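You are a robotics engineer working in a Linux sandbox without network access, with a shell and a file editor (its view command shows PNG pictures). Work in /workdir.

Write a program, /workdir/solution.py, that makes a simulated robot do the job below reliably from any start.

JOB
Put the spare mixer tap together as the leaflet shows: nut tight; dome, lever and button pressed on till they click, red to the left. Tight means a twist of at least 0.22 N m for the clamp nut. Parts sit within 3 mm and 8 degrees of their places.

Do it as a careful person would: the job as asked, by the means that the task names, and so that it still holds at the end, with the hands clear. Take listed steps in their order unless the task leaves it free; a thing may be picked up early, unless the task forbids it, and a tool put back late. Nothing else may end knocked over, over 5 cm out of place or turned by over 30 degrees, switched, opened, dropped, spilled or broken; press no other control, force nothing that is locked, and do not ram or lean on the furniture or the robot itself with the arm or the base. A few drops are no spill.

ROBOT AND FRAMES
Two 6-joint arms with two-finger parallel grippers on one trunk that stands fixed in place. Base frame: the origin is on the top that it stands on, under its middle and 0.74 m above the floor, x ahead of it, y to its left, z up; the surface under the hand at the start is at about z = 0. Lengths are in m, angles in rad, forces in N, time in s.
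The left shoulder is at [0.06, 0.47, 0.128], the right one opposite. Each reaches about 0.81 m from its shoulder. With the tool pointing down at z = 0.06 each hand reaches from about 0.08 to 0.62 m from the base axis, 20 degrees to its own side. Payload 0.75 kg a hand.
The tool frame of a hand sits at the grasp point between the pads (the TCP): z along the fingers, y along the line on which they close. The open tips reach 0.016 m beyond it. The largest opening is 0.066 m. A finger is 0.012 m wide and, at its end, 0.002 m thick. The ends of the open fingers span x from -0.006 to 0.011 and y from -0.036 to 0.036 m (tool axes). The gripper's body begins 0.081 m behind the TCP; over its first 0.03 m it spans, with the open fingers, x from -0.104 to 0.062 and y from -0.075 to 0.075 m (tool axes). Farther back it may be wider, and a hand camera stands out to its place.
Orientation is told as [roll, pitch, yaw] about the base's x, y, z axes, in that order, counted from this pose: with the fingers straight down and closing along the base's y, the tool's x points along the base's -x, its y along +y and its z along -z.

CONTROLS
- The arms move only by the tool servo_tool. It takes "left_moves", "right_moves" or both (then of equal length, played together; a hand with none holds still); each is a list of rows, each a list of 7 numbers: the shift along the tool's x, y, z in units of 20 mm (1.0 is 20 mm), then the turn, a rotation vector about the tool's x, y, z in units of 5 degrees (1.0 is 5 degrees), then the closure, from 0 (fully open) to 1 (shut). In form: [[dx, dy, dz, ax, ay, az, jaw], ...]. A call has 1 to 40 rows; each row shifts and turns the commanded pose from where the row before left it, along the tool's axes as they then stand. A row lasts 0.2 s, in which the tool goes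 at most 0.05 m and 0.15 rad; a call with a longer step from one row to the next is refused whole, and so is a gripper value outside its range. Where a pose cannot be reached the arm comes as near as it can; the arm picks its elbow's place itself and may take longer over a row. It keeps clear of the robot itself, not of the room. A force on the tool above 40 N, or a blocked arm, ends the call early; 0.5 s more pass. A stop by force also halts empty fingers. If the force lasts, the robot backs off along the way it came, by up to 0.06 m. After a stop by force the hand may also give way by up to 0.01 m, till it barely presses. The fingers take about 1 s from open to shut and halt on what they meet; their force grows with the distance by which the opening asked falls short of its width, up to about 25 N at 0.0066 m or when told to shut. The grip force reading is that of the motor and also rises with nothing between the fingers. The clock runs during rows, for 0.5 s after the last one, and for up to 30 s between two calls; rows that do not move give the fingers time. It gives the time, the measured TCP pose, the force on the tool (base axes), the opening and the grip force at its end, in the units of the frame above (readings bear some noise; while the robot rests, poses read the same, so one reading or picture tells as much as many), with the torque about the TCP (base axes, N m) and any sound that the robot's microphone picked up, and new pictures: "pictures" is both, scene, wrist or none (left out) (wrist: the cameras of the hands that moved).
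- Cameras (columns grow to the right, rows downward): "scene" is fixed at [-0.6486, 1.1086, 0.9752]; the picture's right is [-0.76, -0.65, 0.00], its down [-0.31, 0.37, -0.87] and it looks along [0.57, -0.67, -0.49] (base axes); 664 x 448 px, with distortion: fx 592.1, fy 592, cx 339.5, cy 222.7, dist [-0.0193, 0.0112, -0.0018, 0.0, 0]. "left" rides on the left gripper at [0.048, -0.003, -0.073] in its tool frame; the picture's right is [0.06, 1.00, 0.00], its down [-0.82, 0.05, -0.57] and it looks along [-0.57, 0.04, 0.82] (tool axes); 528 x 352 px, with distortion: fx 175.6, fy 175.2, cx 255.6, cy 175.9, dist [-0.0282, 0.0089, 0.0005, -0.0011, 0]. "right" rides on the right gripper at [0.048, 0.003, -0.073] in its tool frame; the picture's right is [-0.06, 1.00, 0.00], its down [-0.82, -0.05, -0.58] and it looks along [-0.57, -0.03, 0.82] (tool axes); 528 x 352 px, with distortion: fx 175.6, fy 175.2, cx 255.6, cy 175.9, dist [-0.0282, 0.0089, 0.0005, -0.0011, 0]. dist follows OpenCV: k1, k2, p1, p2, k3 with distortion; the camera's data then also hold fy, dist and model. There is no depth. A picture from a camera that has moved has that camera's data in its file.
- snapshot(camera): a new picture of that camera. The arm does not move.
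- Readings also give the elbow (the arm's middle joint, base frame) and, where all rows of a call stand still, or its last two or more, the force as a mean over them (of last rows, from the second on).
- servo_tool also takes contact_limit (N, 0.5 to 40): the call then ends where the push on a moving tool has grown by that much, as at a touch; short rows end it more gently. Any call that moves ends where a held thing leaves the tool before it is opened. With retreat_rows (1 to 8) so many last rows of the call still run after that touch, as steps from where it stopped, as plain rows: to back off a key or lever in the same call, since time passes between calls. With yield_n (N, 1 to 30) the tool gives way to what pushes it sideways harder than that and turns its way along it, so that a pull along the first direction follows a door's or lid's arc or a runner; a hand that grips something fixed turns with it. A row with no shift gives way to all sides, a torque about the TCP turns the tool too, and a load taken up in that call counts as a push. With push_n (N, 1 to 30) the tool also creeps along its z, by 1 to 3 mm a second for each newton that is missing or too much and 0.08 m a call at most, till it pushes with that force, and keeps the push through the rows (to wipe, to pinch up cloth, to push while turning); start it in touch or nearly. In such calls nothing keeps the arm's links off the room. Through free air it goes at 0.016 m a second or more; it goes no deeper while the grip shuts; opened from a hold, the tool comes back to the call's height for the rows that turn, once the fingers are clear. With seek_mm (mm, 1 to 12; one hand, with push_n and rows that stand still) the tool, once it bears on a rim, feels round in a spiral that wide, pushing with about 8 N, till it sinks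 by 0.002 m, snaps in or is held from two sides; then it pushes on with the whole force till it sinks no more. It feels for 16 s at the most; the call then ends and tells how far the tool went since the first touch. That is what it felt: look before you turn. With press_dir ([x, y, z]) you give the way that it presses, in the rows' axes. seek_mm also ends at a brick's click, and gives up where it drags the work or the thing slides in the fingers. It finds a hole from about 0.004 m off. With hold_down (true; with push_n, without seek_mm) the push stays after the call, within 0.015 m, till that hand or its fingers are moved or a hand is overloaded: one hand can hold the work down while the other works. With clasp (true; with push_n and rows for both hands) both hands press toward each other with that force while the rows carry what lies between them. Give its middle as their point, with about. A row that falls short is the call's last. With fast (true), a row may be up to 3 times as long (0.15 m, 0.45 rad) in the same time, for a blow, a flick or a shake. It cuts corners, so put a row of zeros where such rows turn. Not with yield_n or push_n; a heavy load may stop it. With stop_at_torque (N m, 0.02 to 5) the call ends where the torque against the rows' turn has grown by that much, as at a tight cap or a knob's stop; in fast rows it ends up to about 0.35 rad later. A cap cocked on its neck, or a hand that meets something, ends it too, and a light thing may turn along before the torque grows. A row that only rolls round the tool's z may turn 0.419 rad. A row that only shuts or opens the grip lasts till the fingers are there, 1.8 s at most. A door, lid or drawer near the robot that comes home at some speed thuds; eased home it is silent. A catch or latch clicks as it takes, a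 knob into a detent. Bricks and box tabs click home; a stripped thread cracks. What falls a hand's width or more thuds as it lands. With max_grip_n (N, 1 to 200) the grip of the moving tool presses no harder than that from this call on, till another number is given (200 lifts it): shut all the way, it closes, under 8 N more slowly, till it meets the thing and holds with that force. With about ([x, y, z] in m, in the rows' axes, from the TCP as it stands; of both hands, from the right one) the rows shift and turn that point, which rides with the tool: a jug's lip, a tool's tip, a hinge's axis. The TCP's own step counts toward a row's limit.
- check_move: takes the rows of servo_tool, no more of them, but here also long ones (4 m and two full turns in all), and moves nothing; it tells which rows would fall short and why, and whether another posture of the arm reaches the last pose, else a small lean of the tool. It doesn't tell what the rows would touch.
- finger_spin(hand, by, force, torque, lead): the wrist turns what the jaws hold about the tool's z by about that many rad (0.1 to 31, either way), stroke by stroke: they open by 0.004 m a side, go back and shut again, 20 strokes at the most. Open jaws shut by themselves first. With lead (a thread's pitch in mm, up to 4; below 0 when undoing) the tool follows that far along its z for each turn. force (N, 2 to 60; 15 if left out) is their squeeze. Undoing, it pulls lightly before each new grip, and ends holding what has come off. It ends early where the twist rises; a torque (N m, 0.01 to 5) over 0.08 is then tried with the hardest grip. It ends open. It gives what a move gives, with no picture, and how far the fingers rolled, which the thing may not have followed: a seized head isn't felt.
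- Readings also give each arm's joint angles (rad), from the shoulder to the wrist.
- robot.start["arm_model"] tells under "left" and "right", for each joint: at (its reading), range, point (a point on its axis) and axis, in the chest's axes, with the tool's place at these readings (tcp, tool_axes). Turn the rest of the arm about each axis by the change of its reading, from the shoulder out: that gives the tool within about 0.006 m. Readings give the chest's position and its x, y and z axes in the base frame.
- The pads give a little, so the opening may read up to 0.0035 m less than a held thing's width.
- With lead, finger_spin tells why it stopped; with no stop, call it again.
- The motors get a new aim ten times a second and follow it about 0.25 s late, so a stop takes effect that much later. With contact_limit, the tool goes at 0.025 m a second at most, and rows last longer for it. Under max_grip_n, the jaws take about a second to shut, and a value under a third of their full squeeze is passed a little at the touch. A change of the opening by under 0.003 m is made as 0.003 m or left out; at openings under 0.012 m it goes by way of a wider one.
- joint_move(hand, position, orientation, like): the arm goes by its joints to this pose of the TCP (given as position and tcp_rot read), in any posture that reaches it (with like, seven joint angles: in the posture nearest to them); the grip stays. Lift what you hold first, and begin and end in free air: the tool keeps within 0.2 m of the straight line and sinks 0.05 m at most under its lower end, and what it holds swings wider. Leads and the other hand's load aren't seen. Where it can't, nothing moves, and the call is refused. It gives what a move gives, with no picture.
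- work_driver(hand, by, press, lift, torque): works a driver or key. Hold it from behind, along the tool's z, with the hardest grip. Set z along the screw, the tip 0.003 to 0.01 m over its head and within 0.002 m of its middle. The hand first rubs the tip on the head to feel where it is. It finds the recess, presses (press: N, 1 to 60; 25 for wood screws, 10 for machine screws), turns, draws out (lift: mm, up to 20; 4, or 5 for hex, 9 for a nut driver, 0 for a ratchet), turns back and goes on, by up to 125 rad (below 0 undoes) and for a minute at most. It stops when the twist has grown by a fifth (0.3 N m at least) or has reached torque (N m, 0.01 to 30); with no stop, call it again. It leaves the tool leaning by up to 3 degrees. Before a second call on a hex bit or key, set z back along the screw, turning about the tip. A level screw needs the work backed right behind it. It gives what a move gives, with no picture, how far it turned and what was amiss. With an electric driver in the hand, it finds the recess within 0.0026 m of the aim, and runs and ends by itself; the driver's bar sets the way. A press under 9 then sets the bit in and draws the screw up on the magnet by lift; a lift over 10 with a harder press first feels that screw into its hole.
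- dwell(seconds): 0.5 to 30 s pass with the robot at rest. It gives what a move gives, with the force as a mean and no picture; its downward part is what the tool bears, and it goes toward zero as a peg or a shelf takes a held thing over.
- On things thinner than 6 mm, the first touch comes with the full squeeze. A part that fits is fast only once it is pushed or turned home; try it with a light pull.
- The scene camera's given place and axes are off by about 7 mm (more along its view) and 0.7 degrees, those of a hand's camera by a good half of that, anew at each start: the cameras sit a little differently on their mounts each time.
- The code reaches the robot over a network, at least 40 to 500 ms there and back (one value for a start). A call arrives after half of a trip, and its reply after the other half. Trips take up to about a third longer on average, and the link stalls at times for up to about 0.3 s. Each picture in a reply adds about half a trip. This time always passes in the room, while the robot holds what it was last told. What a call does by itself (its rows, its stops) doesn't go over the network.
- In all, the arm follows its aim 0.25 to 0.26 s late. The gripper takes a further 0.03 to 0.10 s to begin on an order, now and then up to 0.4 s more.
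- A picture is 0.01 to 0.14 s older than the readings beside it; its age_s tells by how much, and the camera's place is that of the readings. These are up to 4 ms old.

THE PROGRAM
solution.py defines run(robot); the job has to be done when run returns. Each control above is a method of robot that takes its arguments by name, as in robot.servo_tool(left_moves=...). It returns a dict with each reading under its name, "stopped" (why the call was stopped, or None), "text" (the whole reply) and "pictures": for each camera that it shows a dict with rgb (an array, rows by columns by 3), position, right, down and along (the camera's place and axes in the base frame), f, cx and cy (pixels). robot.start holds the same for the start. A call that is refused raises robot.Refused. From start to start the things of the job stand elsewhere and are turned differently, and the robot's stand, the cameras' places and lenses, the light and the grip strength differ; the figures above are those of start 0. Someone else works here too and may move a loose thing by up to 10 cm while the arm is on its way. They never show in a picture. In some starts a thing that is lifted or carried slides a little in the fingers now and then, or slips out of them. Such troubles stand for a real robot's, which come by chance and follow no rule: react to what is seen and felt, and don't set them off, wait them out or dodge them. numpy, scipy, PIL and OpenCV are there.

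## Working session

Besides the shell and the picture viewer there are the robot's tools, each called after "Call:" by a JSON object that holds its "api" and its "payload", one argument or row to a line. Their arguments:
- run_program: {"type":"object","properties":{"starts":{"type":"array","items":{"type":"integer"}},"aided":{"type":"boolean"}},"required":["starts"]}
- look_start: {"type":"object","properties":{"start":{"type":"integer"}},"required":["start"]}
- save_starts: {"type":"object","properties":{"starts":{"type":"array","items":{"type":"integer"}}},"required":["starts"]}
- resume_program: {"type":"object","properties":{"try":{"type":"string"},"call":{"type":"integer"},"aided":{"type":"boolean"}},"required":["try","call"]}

Start 0 reads:
time_s: 0.0
left_position: [0.3345, 0.1168, 0.227]
left_tcp_rot: [0.009, 0.004, 0.0]
left_force: [0.3, -0.6, 0.2]
left_ft_torque: [0.02, 0.02, -0.01]
left_grip_width: 0.0659
left_gripper_force: 0.0
left_joint angles: [0.911, 0.321, 0.0, 1.14, -0.002, 1.691, 0.909]
left_elbow: [0.1529, 0.35, 0.3939]
right_position: [0.3292, -0.1315, 0.2274]
right_tcp_rot: [-0.01, 0.007, 0.0]
right_force: [-0.3, 0.3, -0.6]
right_ft_torque: [-0.04, 0.02, 0.02]
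right_grip_width: 0.0659
right_gripper_force: 0.0
right_joint angles: [0.899, 0.264, 0.0, 1.223, 0.0, 1.667, 0.897]
right_elbow: [0.145, -0.364, 0.402]
chest position: [-0.0001, -0.0001, 0.1281]
chest axes: [[1.0, 0.0, 0.0], [0.0, 1.0, 0.0], [0.0, 0.0, 1.0]]
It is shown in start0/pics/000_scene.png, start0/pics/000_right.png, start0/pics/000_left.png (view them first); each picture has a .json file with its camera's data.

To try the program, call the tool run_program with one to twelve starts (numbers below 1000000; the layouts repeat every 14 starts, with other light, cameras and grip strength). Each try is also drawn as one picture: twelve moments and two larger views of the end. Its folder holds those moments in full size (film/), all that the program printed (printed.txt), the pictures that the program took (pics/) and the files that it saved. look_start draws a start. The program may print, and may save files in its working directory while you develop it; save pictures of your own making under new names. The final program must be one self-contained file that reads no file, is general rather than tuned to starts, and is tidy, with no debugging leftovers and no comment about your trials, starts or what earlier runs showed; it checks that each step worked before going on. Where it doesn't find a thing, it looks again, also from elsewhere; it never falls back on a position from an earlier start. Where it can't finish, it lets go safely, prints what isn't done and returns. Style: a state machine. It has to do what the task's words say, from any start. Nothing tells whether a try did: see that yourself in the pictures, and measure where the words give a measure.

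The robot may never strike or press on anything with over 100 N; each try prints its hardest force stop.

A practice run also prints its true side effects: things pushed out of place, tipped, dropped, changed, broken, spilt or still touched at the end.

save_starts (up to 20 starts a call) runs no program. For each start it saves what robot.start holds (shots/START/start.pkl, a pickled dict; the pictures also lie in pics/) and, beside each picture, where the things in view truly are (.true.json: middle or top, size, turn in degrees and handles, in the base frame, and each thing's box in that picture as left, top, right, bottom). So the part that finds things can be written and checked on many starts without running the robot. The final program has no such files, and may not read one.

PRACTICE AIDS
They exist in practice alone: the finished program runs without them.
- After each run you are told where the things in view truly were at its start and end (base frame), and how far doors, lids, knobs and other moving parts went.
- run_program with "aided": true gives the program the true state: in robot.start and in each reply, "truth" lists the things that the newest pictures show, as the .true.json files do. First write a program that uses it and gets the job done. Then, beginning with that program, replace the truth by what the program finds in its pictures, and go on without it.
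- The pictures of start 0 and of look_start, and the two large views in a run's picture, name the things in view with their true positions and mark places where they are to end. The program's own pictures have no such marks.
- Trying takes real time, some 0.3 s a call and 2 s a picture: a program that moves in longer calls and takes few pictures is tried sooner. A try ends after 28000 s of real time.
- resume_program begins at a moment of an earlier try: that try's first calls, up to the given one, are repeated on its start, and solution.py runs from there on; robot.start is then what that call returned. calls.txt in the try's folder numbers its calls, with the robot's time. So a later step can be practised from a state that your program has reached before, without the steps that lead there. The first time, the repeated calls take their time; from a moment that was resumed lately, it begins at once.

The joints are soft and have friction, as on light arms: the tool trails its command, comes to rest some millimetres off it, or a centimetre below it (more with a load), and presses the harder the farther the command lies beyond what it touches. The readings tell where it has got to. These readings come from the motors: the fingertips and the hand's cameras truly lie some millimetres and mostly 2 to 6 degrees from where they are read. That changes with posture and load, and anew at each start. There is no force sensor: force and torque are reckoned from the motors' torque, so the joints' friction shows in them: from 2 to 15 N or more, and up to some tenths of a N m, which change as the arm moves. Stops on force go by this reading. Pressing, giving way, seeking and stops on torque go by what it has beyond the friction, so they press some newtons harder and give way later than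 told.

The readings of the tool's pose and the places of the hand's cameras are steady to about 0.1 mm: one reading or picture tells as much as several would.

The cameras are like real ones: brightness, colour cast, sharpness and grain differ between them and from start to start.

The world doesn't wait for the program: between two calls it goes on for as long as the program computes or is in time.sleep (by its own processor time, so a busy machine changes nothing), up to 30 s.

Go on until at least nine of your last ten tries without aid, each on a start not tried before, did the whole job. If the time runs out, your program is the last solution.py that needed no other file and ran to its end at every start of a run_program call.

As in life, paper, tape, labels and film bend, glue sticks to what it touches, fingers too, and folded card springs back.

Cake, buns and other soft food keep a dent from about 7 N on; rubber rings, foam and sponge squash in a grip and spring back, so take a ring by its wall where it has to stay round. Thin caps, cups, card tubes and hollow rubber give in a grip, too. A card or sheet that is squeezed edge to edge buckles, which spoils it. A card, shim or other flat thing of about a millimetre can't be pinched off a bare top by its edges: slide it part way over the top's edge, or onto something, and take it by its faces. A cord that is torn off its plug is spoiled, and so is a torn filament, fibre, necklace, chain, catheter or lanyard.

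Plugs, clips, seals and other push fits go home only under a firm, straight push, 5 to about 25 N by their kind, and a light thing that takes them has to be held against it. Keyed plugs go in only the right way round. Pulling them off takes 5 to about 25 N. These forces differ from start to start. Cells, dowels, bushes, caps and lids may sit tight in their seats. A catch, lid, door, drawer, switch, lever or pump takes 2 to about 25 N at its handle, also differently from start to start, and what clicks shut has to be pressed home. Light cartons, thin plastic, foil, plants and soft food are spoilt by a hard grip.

```bash
cd /workdir; ls -laR . | head -60; cat start0/pics/*.json; nproc; free -g; python3 -V
```

```text
.:
total 16
drwxr-xr-x  4 agent agent 4096 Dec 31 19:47 .
drwxr-xr-x 22 root  root  4096 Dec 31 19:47 ..
drwxr-xr-x  2 agent agent 4096 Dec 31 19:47 pics
drwxr-xr-x  3 agent agent 4096 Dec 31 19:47 start0

./pics:
total 8
drwxr-xr-x 2 agent agent 4096 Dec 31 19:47 .
drwxr-xr-x 4 agent agent 4096 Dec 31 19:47 ..

./start0:
total 12
drwxr-xr-x 3 agent agent 4096 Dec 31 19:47 .
drwxr-xr-x 4 agent agent 4096 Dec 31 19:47 ..
drwxr-xr-x 2 agent agent 4096 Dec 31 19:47 pics

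./start0/pics:
total 1048
drwxr-xr-x 2 agent agent   4096 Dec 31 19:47 .
drwxr-xr-x 3 agent agent   4096 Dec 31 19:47 ..
-rw-r--r-- 1 agent agent    273 Jan  1  1970 000_left.json
-rw-r--r-- 1 agent agent 309998 Jan  1  1970 000_left.png
-rw-r--r-- 1 agent agent    276 Jan  1  1970 000_right.json
-rw-r--r-- 1 agent agent 299339 Jan  1  1970 000_right.png
-rw-r--r-- 1 agent agent    276 Jan  1  1970 000_scene.json
-rw-r--r-- 1 agent agent 436249 Jan  1  1970 000_scene.png
{"position": [0.2862, 0.1141, 0.3], "right": [-0.0603, 0.9982, 0.0095], "down": [0.8184, 0.044, 0.5729], "along": [0.5715, 0.0423, -0.8195], "f": 175.6, "cx": 255.6, "cy": 175.9, "fy": 175.2, "dist": [-0.0282, 0.0089, 0.0005, -0.0011, 0], "model": "radial", "age_s": 0.031}{"position": [0.2829, -0.1287, 0.3015], "right": [0.0591, 0.9982, -0.0101], "down": [0.82, -0.0428, 0.5708], "along": [0.5693, -0.042, -0.821], "f": 175.6, "cx": 255.6, "cy": 175.9, "fy": 175.2, "dist": [-0.0282, 0.0089, 0.0005, -0.0011, 0], "model": "radial", "age_s": 0.046}{"position": [-0.6486, 1.1086, 0.9752], "right": [-0.7631, -0.6463, 0.0], "down": [-0.3137, 0.3704, -0.8743], "along": [0.5651, -0.6672, -0.4853], "f": 592.1, "cx": 339.5, "cy": 222.7, "fy": 592.0, "dist": [-0.0193, 0.0112, -0.0018, 0.0, 0], "model": "radial", "age_s": 0.098}2
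               total        used        free      shared  buff/cache   available
Mem:               3           0           3           0           0           3
Swap:              0           0           0
Python 3.13.15
```

View /workdir/start0/pics/000_scene.png

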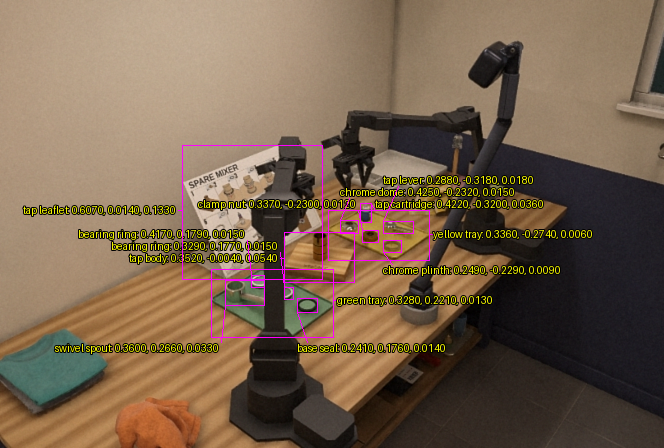

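View /workdir/start0/pics/000_right.png

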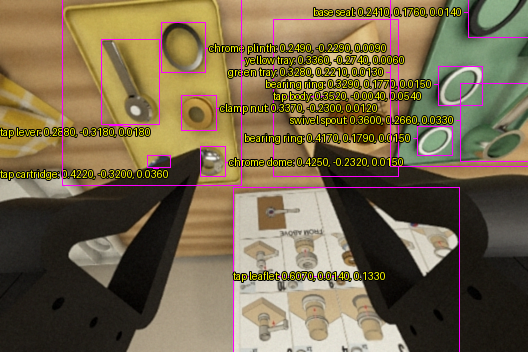

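View /workdir/start0/pics/000_left.png

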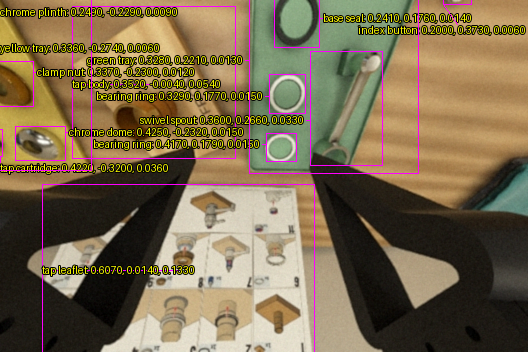

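Call:
{"api": "save_starts", "payload": {
  "starts": [0,1,2,3,4,5,6,7,8,9,10,11,12,13]
}}

```text
shots/0: start.pkl, pics/000_scene.true.json, pics/000_right.true.json, pics/000_left.true.json
shots/1: start.pkl, pics/000_scene.true.json, pics/000_right.true.json, pics/000_left.true.json
shots/2: start.pkl, pics/000_scene.true.json, pics/000_right.true.json, pics/000_left.true.json
shots/3: start.pkl, pics/000_scene.true.json, pics/000_right.true.json, pics/000_left.true.json
shots/4: start.pkl, pics/000_scene.true.json, pics/000_right.true.json, pics/000_left.true.json
shots/5: start.pkl, pics/000_scene.true.json, pics/000_right.true.json, pics/000_left.true.json
shots/6: start.pkl, pics/000_scene.true.json, pics/000_right.true.json, pics/000_left.true.json
shots/7: start.pkl, pics/000_scene.true.json, pics/000_right.true.json, pics/000_left.true.json
shots/8: start.pkl, pics/000_scene.true.json, pics/000_right.true.json, pics/000_left.true.json
shots/9: start.pkl, pics/000_scene.true.json, pics/000_right.true.json, pics/000_left.true.json
shots/10: start.pkl, pics/000_scene.true.json, pics/000_right.true.json, pics/000_left.true.json
shots/11: start.pkl, pics/000_scene.true.json, pics/000_right.true.json, pics/000_left.true.json
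shots/12: start.pkl, pics/000_scene.true.json, pics/000_right.true.json, pics/000_left.true.json
shots/13: start.pkl, pics/000_scene.true.json, pics/000_right.true.json, pics/000_left.true.json
```

```bash
cd /workdir; ls -R shots/0; cat shots/0/pics/000_scene.true.json; echo; python3 -c "
import pickle
d=pickle.load(open('shots/0/start.pkl','rb'))
for k,v in d.items():
    if k=='pictures':
        for c,p in v.items(): print(c,{a:(b if a!='rgb' else b.shape) for a,b in p.items()})
    else: print(k,':',v)
"; pip list 2>/dev/null
```

```text
shots/0:
pics
start.pkl

shots/0/pics:
000_left.json
000_left.png
000_left.true.json
000_right.json
000_right.png
000_right.true.json
000_scene.json
000_scene.png
000_scene.true.json
{"time_s": 0.0, "things": [{"name": "tap body", "centre": [0.352, -0.004, 0.054], "size": [0.18, 0.14, 0.108], "yaw": -153.0, "tilt": 0, "foot_top_z": [0.0, 0.108], "box": [284, 232, 354, 282]}, {"name": "base seal", "centre": [0.241, 0.176, 0.014], "size": [0.054, 0.054, 0.004], "yaw": -89.0, "tilt": 0, "foot_top_z": [0.012, 0.016], "box": [297, 298, 317, 312]}, {"name": "chrome plinth", "centre": [0.249, -0.229, 0.009], "size": [0.054, 0.054, 0.01], "yaw": -91.0, "tilt": 0, "foot_top_z": [0.004, 0.014], "box": [383, 240, 401, 252]}, {"name": "bearing ring", "centre": [0.329, 0.177, 0.015], "size": [0.051, 0.051, 0.005], "yaw": -89.0, "tilt": 0, "foot_top_z": [0.012, 0.017], "box": [284, 287, 293, 299]}, {"name": "swivel spout", "centre": [0.36, 0.266, 0.033], "size": [0.053, 0.178, 0.058], "yaw": -89.0, "tilt": 0, "foot_top_z": [0.004, 0.062], "box": [225, 280, 264, 305]}, {"name": "bearing ring", "centre": [0.417, 0.179, 0.015], "size": [0.051, 0.051, 0.005], "yaw": -89.0, "tilt": 0, "foot_top_z": [0.012, 0.017], "box": [251, 275, 264, 287]}, {"name":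 "tap cartridge", "centre": [0.422, -0.32, 0.036], "size": [0.035, 0.038, 0.064], "yaw": -91.0, "tilt": 0, "foot_top_z": [0.004, 0.068], "box": [360, 203, 371, 222]}, {"name": "clamp nut", "centre": [0.337, -0.23, 0.012], "size": [0.053, 0.053, 0.016], "yaw": -91.0, "tilt": 0, "foot_top_z": [0.004, 0.02], "box": [362, 230, 378, 242]}, {"name": "chrome dome", "centre": [0.425, -0.232, 0.015], "size": [0.056, 0.056, 0.022], "yaw": -91.0, "tilt": 0, "foot_top_z": [0.004, 0.026], "box": [340, 220, 358, 233]}, {"name": "tap lever", "centre": [0.288, -0.318, 0.018], "size": [0.044, 0.109, 0.028], "yaw": -91.0, "tilt": 0, "foot_top_z": [0.004, 0.032], "box": [383, 221, 413, 233]}, {"name": "index button", "centre": [0.2, 0.373, 0.006], "size": [0.024, 0.024, 0.011], "yaw": -87.0, "tilt": 0, "foot_top_z": [0.0, 0.011]}, {"name": "green tray", "centre": [0.328, 0.221, 0.013], "size": [0.2, 0.28, 0.026], "yaw": -89.0, "tilt": 0, "foot_top_z": [0.0, 0.026], "box": [211, 269, 333, 337]}, {"name": "yellow tray", "centre": [0.336, -0.274, 0.006], "size": [0.2, 0.28, 0.012], "yaw": -91.0, "tilt": 0, "foot_top_z": [0.0, 0.012], "box": [328, 210, 429, 260]}, {"name": "tap leaflet", "centre": [0.607, 0.014, 0.133], "size": [0.42, 0.193, 0.265], "yaw": -90.0, "tilt": 0, "foot_top_z": [0.0, 0.265], "box": [182, 145, 322, 279]}]}
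stopped : None
text : time_s: 0.0
left_position: [0.3345, 0.1168, 0.227]
left_tcp_rot: [0.009, 0.004, 0.0]
left_force: [0.3, -0.6, 0.2]
left_ft_torque: [0.02, 0.02, -0.01]
left_grip_width: 0.0659
left_gripper_force: 0.0
left_joint angles: [0.911, 0.321, 0.0, 1.14, -0.002, 1.691, 0.909]
left_elbow: [0.1529, 0.35, 0.3939]
right_position: [0.3292, -0.1315, 0.2274]
right_tcp_rot: [-0.01, 0.007, 0.0]
right_force: [-0.3, 0.3, -0.6]
right_ft_torque: [-0.04, 0.02, 0.02]
right_grip_width: 0.0659
right_gripper_force: 0.0
right_joint angles: [0.899, 0.264, 0.0, 1.223, 0.0, 1.667, 0.897]
right_elbow: [0.145, -0.364, 0.402]
chest position: [-0.0001, -0.0001, 0.1281]
chest axes: [[1.0, 0.0, 0.0], [0.0, 1.0, 0.0], [0.0, 0.0, 1.0]]
time_s : 0.0
left_position : [0.3345, 0.1168, 0.227]
left_tcp_rot : [0.009, 0.004, 0.0]
left_force : [0.3, -0.6, 0.2]
left_ft_torque : [0.02, 0.02, -0.01]
left_grip_width : 0.0659
left_gripper_force : 0.0
left_joint angles : [0.911, 0.321, 0.0, 1.14, -0.002, 1.691, 0.909]
left_elbow : [0.1529, 0.35, 0.3939]
right_position : [0.3292, -0.1315, 0.2274]
right_tcp_rot : [-0.01, 0.007, 0.0]
right_force : [-0.3, 0.3, -0.6]
right_ft_torque : [-0.04, 0.02, 0.02]
right_grip_width : 0.0659
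right_gripper_force : 0.0
right_joint angles : [0.899, 0.264, 0.0, 1.223, 0.0, 1.667, 0.897]
right_elbow : [0.145, -0.364, 0.402]
chest position : [-0.0001, -0.0001, 0.1281]
chest axes : [[1.0, 0.0, 0.0], [0.0, 1.0, 0.0], [0.0, 0.0, 1.0]]
scene {'position': array([-0.6486,  1.1086,  0.9752]), 'right': array([-0.7631, -0.6463,  0.    ]), 'down': array([-0.3137,  0.3704, -0.8743]), 'along': array([ 0.5651, -0.6672, -0.4853]), 'f': 592.1, 'cx': 339.5, 'cy': 222.7, 'fy': 592.0, 'dist': array([-0.0193,  0.0112, -0.0018,  0.    ,  0.    ]), 'model': 'radial', 'age_s': 0.098, 'rgb': (448, 664, 3)}
right {'position': array([ 0.2829, -0.1287,  0.3015]), 'right': array([ 0.0591,  0.9982, -0.0101]), 'down': array([ 0.82  , -0.0428,  0.5708]), 'along': array([ 0.5693, -0.042 , -0.821 ]), 'f': 175.6, 'cx': 255.6, 'cy': 175.9, 'fy': 175.2, 'dist': array([-0.0282,  0.0089,  0.0005, -0.0011,  0.    ]), 'model': 'radial', 'age_s': 0.046, 'rgb': (352, 528, 3)}
left {'position': array([0.2862, 0.1141, 0.3   ]), 'right': array([-0.0603,  0.9982,  0.0095]), 'down': array([0.8184, 0.044 , 0.5729]), 'along': array([ 0.5715,  0.0423, -0.8195]), 'f': 175.6, 'cx': 255.6, 'cy': 175.9, 'fy': 175.2, 'dist': array([-0.0282,  0.0089,  0.0005, -0.0011,  0.    ]), 'model': 'radial', 'age_s': 0.031, 'rgb': (352, 528, 3)}
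arm_model : {'left': {'at': [0.91106, 0.32149, 0.0, 1.13953, -0.00209, 1.69087, 0.91019], 'range': [[-3.05433, 3.05433], [-1.81514, 1.22173], [0.0, 0.0], [0.03491, 3.10669], [-3.05433, 3.05433], [-1.8326, 2.19911], [-3.05433, 3.05433]], 'point': [[0.06, 0.47, -0.048], [0.06, 0.47, 0.0], [0.06, 0.47, 0.0], [0.1527, 0.3505, 0.2658], [0.2746, 0.1934, 0.2877], [0.3355, 0.1148, 0.2987], [0.335, 0.1158, 0.194]], 'axis': [[0.0, 0.0, -1.0], [0.7901, 0.6129, 0.0], [0.0, 0.0, 0.0], [0.7901, 0.6129, 0.0], [-0.6092, 0.7854, -0.1095], [0.79, 0.6131, 0.0021], [0.0047, -0.0094, 0.9999]], 'slides': [False, False, False, False, False, False, False], 'tcp': [0.3346, 0.1167, 0.099], 'tool_axes': [[-1.0, -0.0002, 0.0039], [-0.0002, 1.0, 0.0094], [-0.0039, 0.0094, -0.9999]]}, 'right': {'at': [0.89884, 0.26407, 0.0, 1.22365, -0.00035, 1.66627, 0.89745], 'range': [[-3.05433, 3.05433], [-1.81514, 1.22173], [0.0, 0.0], [0.03491, 3.10669], [-3.05433, 3.05433], [-1.8326, 2.19911], [-3.05433, 3.05433]], 'point': [[0.06, -0.47, -0.048], [0.06, -0.47, 0.0], [0.06, -0.47, 0.0], [0.1445, -0.3637, 0.2741], [0.2686, -0.2077, 0.2907], [0.3307, -0.1297, 0.2989], [0.3299, -0.1308, 0.1942]], 'axis': [[0.0, 0.0, 1.0], [-0.7826, 0.6225, 0.0], [0.0, 0.0, 0.0], [-0.7826, 0.6225, 0.0], [0.6204, 0.7799, 0.0829], [-0.7826, 0.6226, -0.0004], [-0.0075, -0.0101, -0.9999]], 'slides': [False, False, False, False, False, False, False], 'tcp': [0.3292, -0.1318, 0.0992], 'tool_axes': [[-1.0, -0.0004, 0.0067], [-0.0005, 0.9999, -0.0101], [-0.0067, -0.0101, -0.9999]]}}
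```

```bash
cd /workdir; python3 -c "
import cv2, numpy, scipy, PIL; print(cv2.__version__, numpy.__version__, scipy.__version__, PIL.__version__)
import importlib
for m in ['matplotlib','torch','sklearn','skimage','numba','mujoco']:
    try: importlib.import_module(m); print(m,'ok')
    except Exception as e: print(m,'no')
"; which gcc g++ cc
mkdir -p v; cat > mont.py <<'E'
import sys,cv2,numpy as np
def mont(ims,cols,scale=1):
    ims=[cv2.resize(i,None,fx=scale,fy=scale,interpolation=cv2.INTER_CUBIC if scale>1 else cv2.INTER_AREA) if scale!=1 else i for i in ims]
    h=max(i.shape[0] for i in ims); w=max(i.shape[1] for i in ims)
    rows=(len(ims)+cols-1)//cols
    o=np.zeros((rows*h,cols*w,3),np.uint8)
    for k,i in enumerate(ims):
        o[k//cols*h:k//cols*h+i.shape[0],k%cols*w:k%cols*w+i.shape[1]]=i
    return o
if __name__=='__main__':
    out,cols,scale=sys.argv[1],int(sys.argv[2]),float(sys.argv[3])
    cv2.imwrite(out,mont([cv2.imread(f) for f in sys.argv[4:]],cols,scale))
E
python3 mont.py v/a.png 3 1 shots/{0,1,2,3,4,5}/pics/000_scene.png
python3 - <<'E'
import json
for s in range(14):
    t=json.load(open(f'/workdir/shots/{s}/pics/000_scene.true.json'))['things']
    print('--',s)
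    for x in t: print('  ',x['name'],x['centre'],x['size'],x['yaw'],x['foot_top_z'])
E
```

```text
4.12.0 2.3.5 1.16.1 12.3.0
matplotlib no
torch no
sklearn no
skimage no
numba no
mujoco ok
-- 0
   tap body [0.352, -0.004, 0.054] [0.18, 0.14, 0.108] -153.0 [0.0, 0.108]
   base seal [0.241, 0.176, 0.014] [0.054, 0.054, 0.004] -89.0 [0.012, 0.016]
   chrome plinth [0.249, -0.229, 0.009] [0.054, 0.054, 0.01] -91.0 [0.004, 0.014]
   bearing ring [0.329, 0.177, 0.015] [0.051, 0.051, 0.005] -89.0 [0.012, 0.017]
   swivel spout [0.36, 0.266, 0.033] [0.053, 0.178, 0.058] -89.0 [0.004, 0.062]
   bearing ring [0.417, 0.179, 0.015] [0.051, 0.051, 0.005] -89.0 [0.012, 0.017]
   tap cartridge [0.422, -0.32, 0.036] [0.035, 0.038, 0.064] -91.0 [0.004, 0.068]
   clamp nut [0.337, -0.23, 0.012] [0.053, 0.053, 0.016] -91.0 [0.004, 0.02]
   chrome dome [0.425, -0.232, 0.015] [0.056, 0.056, 0.022] -91.0 [0.004, 0.026]
   tap lever [0.288, -0.318, 0.018] [0.044, 0.109, 0.028] -91.0 [0.004, 0.032]
   index button [0.2, 0.373, 0.006] [0.024, 0.024, 0.011] -87.0 [0.0, 0.011]
   green tray [0.328, 0.221, 0.013] [0.2, 0.28, 0.026] -89.0 [0.0, 0.026]
   yellow tray [0.336, -0.274, 0.006] [0.2, 0.28, 0.012] -91.0 [0.0, 0.012]
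   tap leaflet [0.607, 0.014, 0.133] [0.42, 0.193, 0.265] -90.0 [0.0, 0.265]
-- 1
   tap body [0.29, -0.002, 0.054] [0.18, 0.14, 0.108] 135.0 [0.0, 0.108]
   base seal [0.249, 0.197, 0.014] [0.054, 0.054, 0.004] -91.0 [0.012, 0.016]
   chrome plinth [0.252, -0.218, 0.009] [0.054, 0.054, 0.01] -89.0 [0.004, 0.014]
   bearing ring [0.337, 0.196, 0.015] [0.051, 0.051, 0.005] -91.0 [0.012, 0.017]
   swivel spout [0.371, 0.283, 0.033] [0.053, 0.178, 0.058] -91.0 [0.004, 0.062]
   bearing ring [0.425, 0.194, 0.015] [0.051, 0.051, 0.005] -91.0 [0.012, 0.017]
   tap cartridge [0.428, -0.303, 0.036] [0.035, 0.038, 0.064] -89.0 [0.004, 0.068]
   clamp nut [0.34, -0.216, 0.012] [0.053, 0.053, 0.016] -89.0 [0.004, 0.02]
   chrome dome [0.428, -0.214, 0.015] [0.056, 0.056, 0.022] -89.0 [0.004, 0.026]
   tap lever [0.294, -0.305, 0.018] [0.044, 0.109, 0.028] -89.0 [0.004, 0.032]
   index button [0.26, 0.381, 0.006] [0.024, 0.024, 0.011] 152.0 [0.0, 0.011]
   yellow tray [0.341, -0.26, 0.006] [0.2, 0.28, 0.012] -89.0 [0.0, 0.012]
   green tray [0.337, 0.24, 0.013] [0.2, 0.28, 0.026] -91.0 [0.0, 0.026]
   tap leaflet [0.604, -0.001, 0.133] [0.42, 0.193, 0.265] -90.0 [0.0, 0.265]which: no gcc in (/usr/local/sbin:/usr/local/bin:/usr/sbin:/usr/bin:/sbin:/bin)
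which: no g++ in (/usr/local/sbin:/usr/local/bin:/usr/sbin:/usr/bin:/sbin:/bin)
which: no cc in (/usr/local/sbin:/usr/local/bin:/usr/sbin:/usr/bin:/sbin:/bin)
Traceback (most recent call last):
  File "<stdin>", line 5, in <module>
KeyError: 'size'
```

View /workdir/v/a.png

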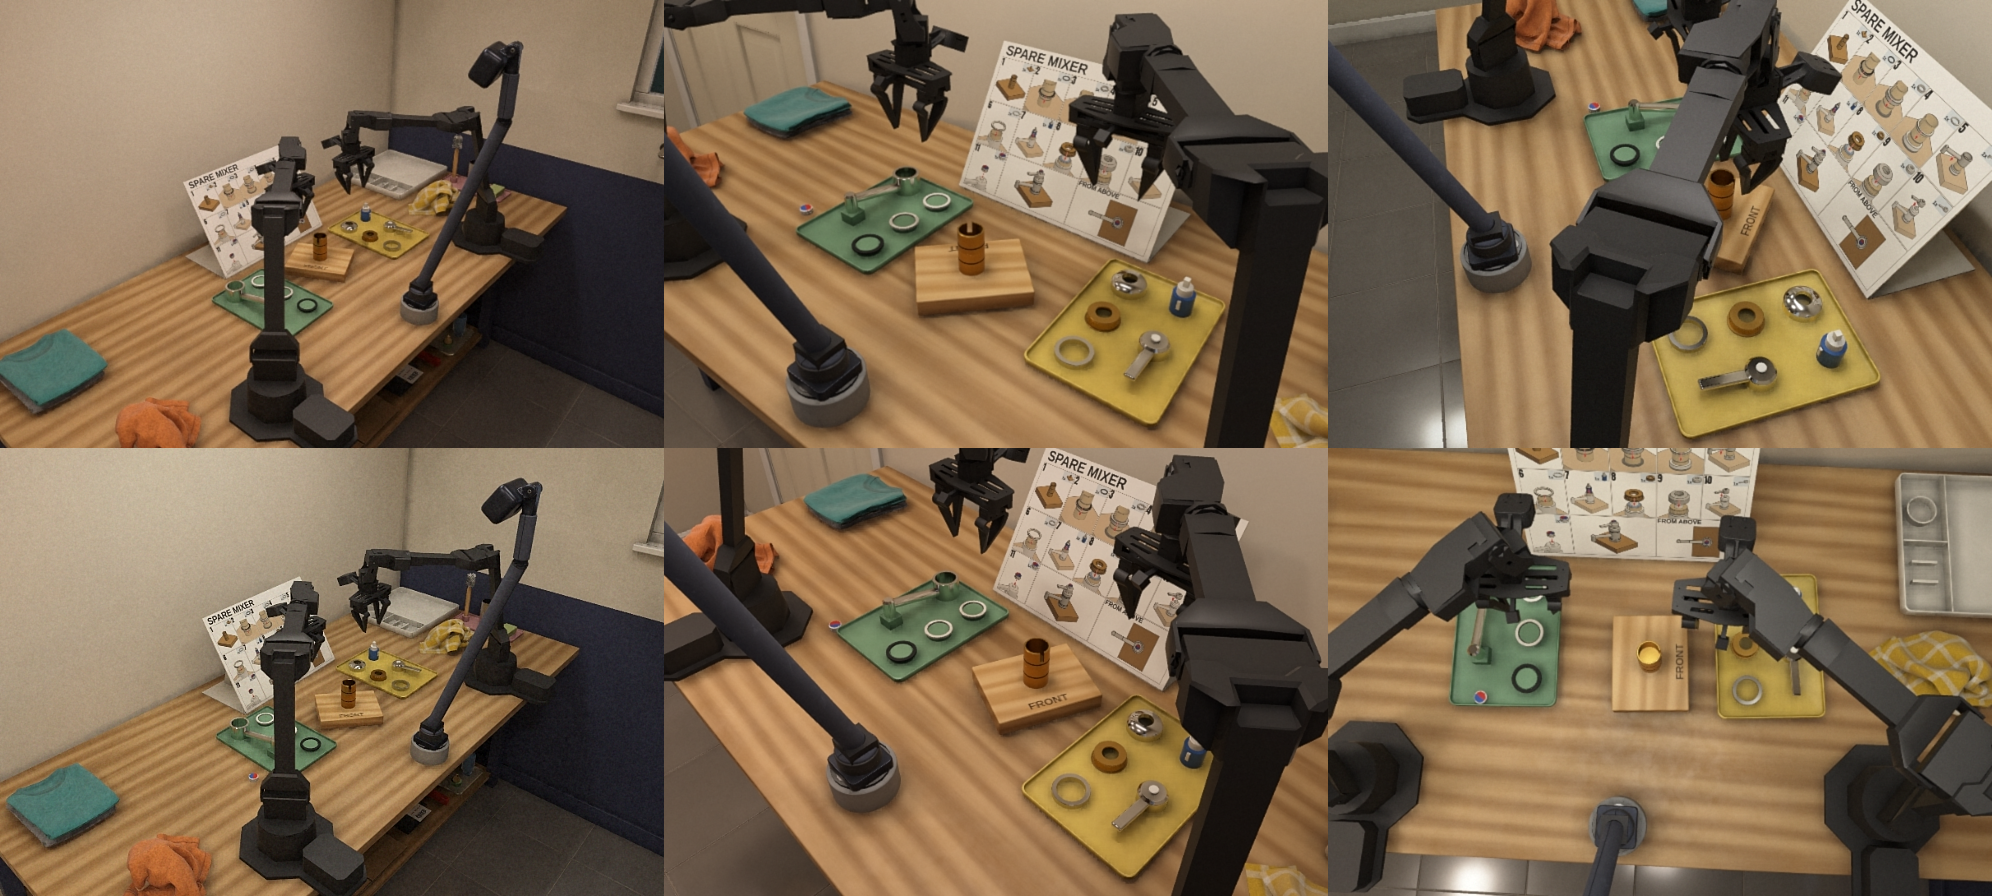

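```bash
cd /workdir; python3 mont.py v/a.png 3 1 shots/{6,7,8,9,10,11,12,13}/pics/000_scene.png
python3 - <<'E'
import json,pickle,numpy as np
for s in range(14):
    T={}
    for c in ['scene','left','right']:
        t=json.load(open(f'/workdir/shots/{s}/pics/000_{c}.true.json'))['things']
        for x in t:
            if 'size' not in x: 
                if c=='scene':print('   ??',x)
                continue
            T[(x['name'],tuple(x['centre']))]=x
    d=pickle.load(open(f'/workdir/shots/{s}/start.pkl','rb'))
    print('--',s,d['left_position'],d['right_position'],d['pictures']['scene']['position'],d['pictures']['scene']['f'],d['pictures']['left']['f'],d['pictures']['left']['rgb'].shape,d['pictures']['scene']['rgb'].shape)
    print('  ',' | '.join(f"{x['name'].split()[-1] if 'tray' not in x['name'] else x['name'].split()[0]} {x['centre'][0]},{x['centre'][1]},{x['foot_top_z'][0]} {x['yaw']:.0f}" for x in T.values()))
E
```

```text
-- 0 [0.3345, 0.1168, 0.227] [0.3292, -0.1315, 0.2274] [-0.6486  1.1086  0.9752] 592.1 175.6 (352, 528, 3) (448, 664, 3)
   body 0.352,-0.004,0.0 -153 | seal 0.241,0.176,0.012 -89 | plinth 0.249,-0.229,0.004 -91 | ring 0.329,0.177,0.012 -89 | spout 0.36,0.266,0.004 -89 | ring 0.417,0.179,0.012 -89 | cartridge 0.422,-0.32,0.004 -91 | nut 0.337,-0.23,0.004 -91 | dome 0.425,-0.232,0.004 -91 | lever 0.288,-0.318,0.004 -91 | button 0.2,0.373,0.0 -87 | green 0.328,0.221,0.0 -89 | yellow 0.336,-0.274,0.0 -91 | leaflet 0.607,0.014,0.0 -90
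   ?? {'name': 'yellow tea towel', 'centre': [0.288, -0.587, 0.028], 'corners': [[0.233, -0.516, 0.023], [0.256, -0.708, 0.001], [0.382, -0.586, 0.016], [0.334, -0.452, 0.001]], 'top_z': 0.08, 'own_corners': [[0.285, -0.63, 0.001], [0.256, -0.708, 0.001], [0.338, -0.592, 0.001], [0.334, -0.452, 0.001]], 'lies_open': 0.19, 'box': [605, 393, 680, 451]}
-- 1 [0.3242, 0.143, 0.2272] [0.3672, -0.2009, 0.228] [-0.2822 -0.4735  0.639 ] 592.1 175.6 (352, 528, 3) (448, 664, 3)
   body 0.29,-0.002,0.0 135 | seal 0.249,0.197,0.012 -91 | plinth 0.252,-0.218,0.004 -89 | ring 0.337,0.196,0.012 -91 | spout 0.371,0.283,0.004 -91 | ring 0.425,0.194,0.012 -91 | cartridge 0.428,-0.303,0.004 -89 | nut 0.34,-0.216,0.004 -89 | dome 0.428,-0.214,0.004 -89 | lever 0.294,-0.305,0.004 -89 | button 0.26,0.381,0.0 152 | yellow 0.341,-0.26,0.0 -89 | green 0.337,0.24,0.0 -91 | leaflet 0.604,-0.001,0.0 -90
-- 2 [0.34, 0.1004, 0.2261] [0.333, -0.1206, 0.2272] [ 0.0966 -0.613   0.7211] 579.8 175.6 (352, 528, 3) (448, 664, 3)
   body 0.36,-0.014,0.0 50 | seal 0.252,0.191,0.012 -90 | plinth 0.243,-0.206,0.004 -91 | ring 0.34,0.191,0.012 -90 | spout 0.372,0.279,0.004 -90 | ring 0.428,0.191,0.012 -90 | cartridge 0.416,-0.296,0.004 -91 | nut 0.331,-0.207,0.004 -91 | dome 0.419,-0.208,0.004 -91 | lever 0.282,-0.294,0.004 -91 | button 0.23,0.359,0.0 -160 | green 0.34,0.235,0.0 -90 | yellow 0.33,-0.251,0.0 -91 | leaflet 0.615,-0.015,0.0 -90
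-- 3 [0.321, 0.1505, 0.2274] [0.3229, -0.1462, 0.2275] [-0.6316  1.1185  0.9845] 592.1 175.6 (352, 528, 3) (448, 664, 3)
   body 0.282,0.0,0.0 -130 | seal 0.252,0.191,0.012 -90 | plinth 0.252,-0.221,0.004 -90 | ring 0.34,0.191,0.012 -90 | spout 0.372,0.279,0.004 -90 | ring 0.428,0.191,0.012 -90 | cartridge 0.427,-0.309,0.004 -90 | nut 0.34,-0.221,0.004 -90 | dome 0.428,-0.221,0.004 -90 | lever 0.292,-0.309,0.004 -90 | button 0.271,0.378,0.0 40 | green 0.34,0.235,0.0 -90 | yellow 0.34,-0.265,0.0 -90 | leaflet 0.606,-0.002,0.0 -87
   ?? {'name': 'yellow tea towel', 'centre': [0.238, -0.587, 0.028], 'corners': [[0.182, -0.516, 0.023], [0.206, -0.708, 0.001], [0.332, -0.586, 0.016], [0.284, -0.453, 0.001]], 'top_z': 0.08, 'own_corners': [[0.235, -0.63, 0.001], [0.206, -0.708, 0.001], [0.288, -0.592, 0.001], [0.284, -0.453, 0.001]], 'lies_open': 0.19, 'box': [581, 414, 679, 451]}
-- 4 [0.3302, 0.1292, 0.2274] [0.3603, -0.2124, 0.2274] [-0.2096 -0.508   0.7125] 584.0 175.6 (352, 528, 3) (448, 664, 3)
   body 0.314,-0.042,0.0 -24 | seal 0.209,0.193,0.012 -89 | plinth 0.202,-0.221,0.004 -90 | ring 0.297,0.194,0.012 -89 | spout 0.328,0.283,0.004 -89 | ring 0.385,0.196,0.012 -89 | cartridge 0.377,-0.309,0.004 -90 | nut 0.29,-0.221,0.004 -90 | dome 0.378,-0.221,0.004 -90 | lever 0.242,-0.309,0.004 -90 | button 0.166,0.35,0.0 -124 | yellow 0.29,-0.265,0.0 -90 | green 0.296,0.238,0.0 -89 | leaflet 0.565,0.019,0.0 -90
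-- 5 [0.3296, 0.1294, 0.2275] [0.3175, -0.1572, 0.2279] [ 0.0872 -0.081   0.9997] 539.2 175.6 (352, 528, 3) (448, 664, 3)
   body 0.294,-0.041,0.0 3 | seal 0.256,0.189,0.012 -88 | plinth 0.253,-0.223,0.004 -87 | ring 0.344,0.192,0.012 -88 | spout 0.373,0.281,0.004 -88 | ring 0.432,0.195,0.012 -88 | cartridge 0.432,-0.301,0.004 -87 | nut 0.341,-0.218,0.004 -87 | dome 0.429,-0.213,0.004 -87 | lever 0.298,-0.309,0.004 -87 | button 0.217,0.272,0.004 145 | green 0.343,0.236,0.0 -88 | yellow 0.343,-0.262,0.0 -87 | leaflet 0.603,-0.001,0.0 -90
-- 6 [0.3262, 0.1361, 0.2274] [0.3292, -0.131, 0.2695] [-0.1459 -0.1581  1.3208] 592.1 175.6 (352, 528, 3) (448, 664, 3)
   body 0.284,-0.021,0.0 114 | seal 0.261,0.187,0.012 -88 | plinth 0.245,-0.236,0.004 -88 | ring 0.349,0.19,0.012 -88 | spout 0.378,0.279,0.004 -88 | ring 0.437,0.193,0.012 -88 | cartridge 0.423,-0.319,0.004 -88 | nut 0.333,-0.234,0.004 -88 | dome 0.421,-0.231,0.004 -88 | lever 0.289,-0.323,0.004 -88 | button 0.276,0.376,0.0 -89 | green 0.348,0.234,0.0 -88 | yellow 0.335,-0.277,0.0 -88 | leaflet 0.61,-0.052,0.0 -89
-- 7 [0.3459, 0.077, 0.2265] [0.2989, -0.1904, 0.2861] [ 0.1134 -0.7017  0.6065] 592.1 175.6 (352, 528, 3) (448, 664, 3)
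   body 0.318,-0.013,0.0 -67 | seal 0.254,0.185,0.012 -94 | plinth 0.242,-0.21,0.004 -90 | ring 0.342,0.18,0.012 -94 | spout 0.38,0.266,0.004 -94 | ring 0.43,0.175,0.012 -94 | cartridge 0.417,-0.298,0.004 -90 | nut 0.33,-0.21,0.004 -90 | dome 0.418,-0.21,0.004 -90 | lever 0.283,-0.298,0.004 -90 | button 0.24,0.275,0.004 -94 | green 0.345,0.224,0.0 -94 | yellow 0.331,-0.254,0.0 -90 | leaflet 0.61,0.004,0.0 -91
   ?? {'name': 'yellow tea towel', 'centre': [0.288, -0.587, 0.028], 'corners': [[0.232, -0.516, 0.023], [0.256, -0.708, 0.001], [0.382, -0.586, 0.016], [0.334, -0.453, 0.001]], 'top_z': 0.08, 'own_corners': [[0.285, -0.63, 0.001], [0.256, -0.708, 0.001], [0.338, -0.592, 0.001], [0.334, -0.453, 0.001]], 'lies_open': 0.19, 'box': [555, 363, 680, 451]}
-- 8 [0.3393, 0.1027, 0.2611] [0.3589, -0.2147, 0.2275] [-0.1537 -0.4245  0.7814] 577.4 175.6 (352, 528, 3) (448, 664, 3)
   body 0.328,-0.013,0.0 28 | seal 0.26,0.174,0.012 -89 | plinth 0.24,-0.239,0.004 -83 | ring 0.348,0.176,0.012 -89 | spout 0.378,0.265,0.004 -89 | ring 0.436,0.178,0.012 -89 | cartridge 0.424,-0.304,0.004 -83 | nut 0.327,-0.227,0.004 -83 | dome 0.414,-0.216,0.004 -83 | lever 0.291,-0.321,0.004 -83 | button 0.238,0.262,0.004 -89 | yellow 0.333,-0.271,0.0 -83 | green 0.347,0.22,0.0 -89 | leaflet 0.606,-0.041,0.0 -91
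-- 9 [0.2794, 0.0799, 0.2751] [0.3141, -0.1638, 0.2796] [0.0558 0.8077 0.4904] 570.7 175.6 (352, 528, 3) (448, 664, 3)
   body 0.345,-0.017,0.0 -28 | seal 0.232,0.184,0.012 -94 | plinth 0.24,-0.233,0.004 -85 | ring 0.32,0.178,0.012 -94 | spout 0.358,0.264,0.004 -94 | ring 0.408,0.172,0.012 -94 | cartridge 0.421,-0.306,0.004 -85 | nut 0.328,-0.226,0.004 -85 | dome 0.415,-0.218,0.004 -85 | lever 0.288,-0.318,0.004 -85 | button 0.259,0.381,0.0 65 | yellow 0.331,-0.27,0.0 -85 | green 0.323,0.222,0.0 -94 | leaflet 0.607,-0.028,0.0 -92
-- 10 [0.3243, 0.1428, 0.2276] [0.3273, -0.1359, 0.2267] [-0.0592 -0.0431  1.3442] 592.1 175.6 (352, 528, 3) (448, 664, 3)
   body 0.331,-0.007,0.0 109 | seal 0.252,0.191,0.012 -90 | plinth 0.249,-0.229,0.004 -84 | ring 0.34,0.191,0.012 -90 | spout 0.372,0.279,0.004 -90 | ring 0.428,0.191,0.012 -90 | cartridge 0.432,-0.299,0.004 -84 | nut 0.337,-0.22,0.004 -84 | dome 0.424,-0.212,0.004 -84 | lever 0.298,-0.313,0.004 -84 | button 0.217,0.363,0.0 -86 | green 0.34,0.235,0.0 -90 | yellow 0.341,-0.264,0.0 -84 | leaflet 0.615,-0.015,0.0 -90
   ?? {'name': 'yellow tea towel', 'centre': [0.288, -0.587, 0.028], 'corners': [[0.232, -0.516, 0.023], [0.256, -0.708, 0.001], [0.382, -0.586, 0.016], [0.334, -0.453, 0.001]], 'top_z': 0.08, 'own_corners': [[0.285, -0.63, 0.001], [0.256, -0.708, 0.001], [0.338, -0.592, 0.001], [0.334, -0.453, 0.001]], 'lies_open': 0.19, 'box': [383, 117, 442, 160]}
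-- 11 [0.3355, 0.1146, 0.2269] [0.3587, -0.2154, 0.2276] [-0.3771  0.8945  1.3218] 592.1 175.6 (352, 528, 3) (448, 664, 3)
   body 0.397,-0.018,0.0 70 | seal 0.262,0.172,0.012 -82 | plinth 0.251,-0.212,0.004 -94 | ring 0.349,0.184,0.012 -82 | spout 0.369,0.276,0.004 -82 | ring 0.436,0.196,0.012 -82 | cartridge 0.419,-0.311,0.004 -94 | nut 0.338,-0.218,0.004 -94 | dome 0.426,-0.223,0.004 -94 | lever 0.285,-0.303,0.004 -94 | button 0.214,0.25,0.004 -9 | yellow 0.336,-0.262,0.0 -94 | green 0.343,0.228,0.0 -82 | leaflet 0.616,-0.016,0.0 -90
-- 12 [0.3267, 0.1378, 0.2278] [0.3283, -0.134, 0.2276] [-0.1035 -0.7528  1.0304] 592.1 175.6 (352, 528, 3) (448, 664, 3)
   body 0.331,0.005,0.0 74 | seal 0.252,0.191,0.012 -90 | plinth 0.257,-0.203,0.004 -96 | ring 0.34,0.191,0.012 -90 | spout 0.372,0.279,0.004 -90 | ring 0.428,0.191,0.012 -90 | cartridge 0.422,-0.307,0.004 -96 | nut 0.344,-0.211,0.004 -96 | dome 0.432,-0.22,0.004 -96 | lever 0.289,-0.294,0.004 -96 | button 0.25,0.309,0.004 174 | green 0.34,0.235,0.0 -90 | yellow 0.34,-0.255,0.0 -96 | leaflet 0.615,-0.015,0.0 -90
   ?? {'name': 'yellow tea towel', 'centre': [0.288, -0.587, 0.028], 'corners': [[0.233, -0.516, 0.023], [0.256, -0.708, 0.001], [0.382, -0.586, 0.016], [0.334, -0.452, 0.001]], 'top_z': 0.08, 'own_corners': [[0.285, -0.63, 0.001], [0.256, -0.708, 0.001], [0.338, -0.592, 0.001], [0.334, -0.452, 0.001]], 'lies_open': 0.19, 'box': [512, 365, 656, 452]}
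-- 13 [0.3423, 0.0914, 0.256] [0.3617, -0.2099, 0.2281] [-0.4806 -0.8329  0.6005] 592.1 175.6 (352, 528, 3) (448, 664, 3)
   body 0.368,-0.023,0.0 148 | seal 0.257,0.187,0.012 -91 | plinth 0.245,-0.215,0.004 -87 | ring 0.345,0.186,0.012 -91 | spout 0.379,0.273,0.004 -91 | ring 0.433,0.185,0.012 -91 | cartridge 0.424,-0.293,0.004 -87 | nut 0.332,-0.21,0.004 -87 | dome 0.42,-0.205,0.004 -87 | lever 0.29,-0.3,0.004 -87 | button 0.285,0.348,0.0 -179 | yellow 0.335,-0.254,0.0 -87 | green 0.346,0.23,0.0 -91 | leaflet 0.602,-0.079,0.0 -90
```

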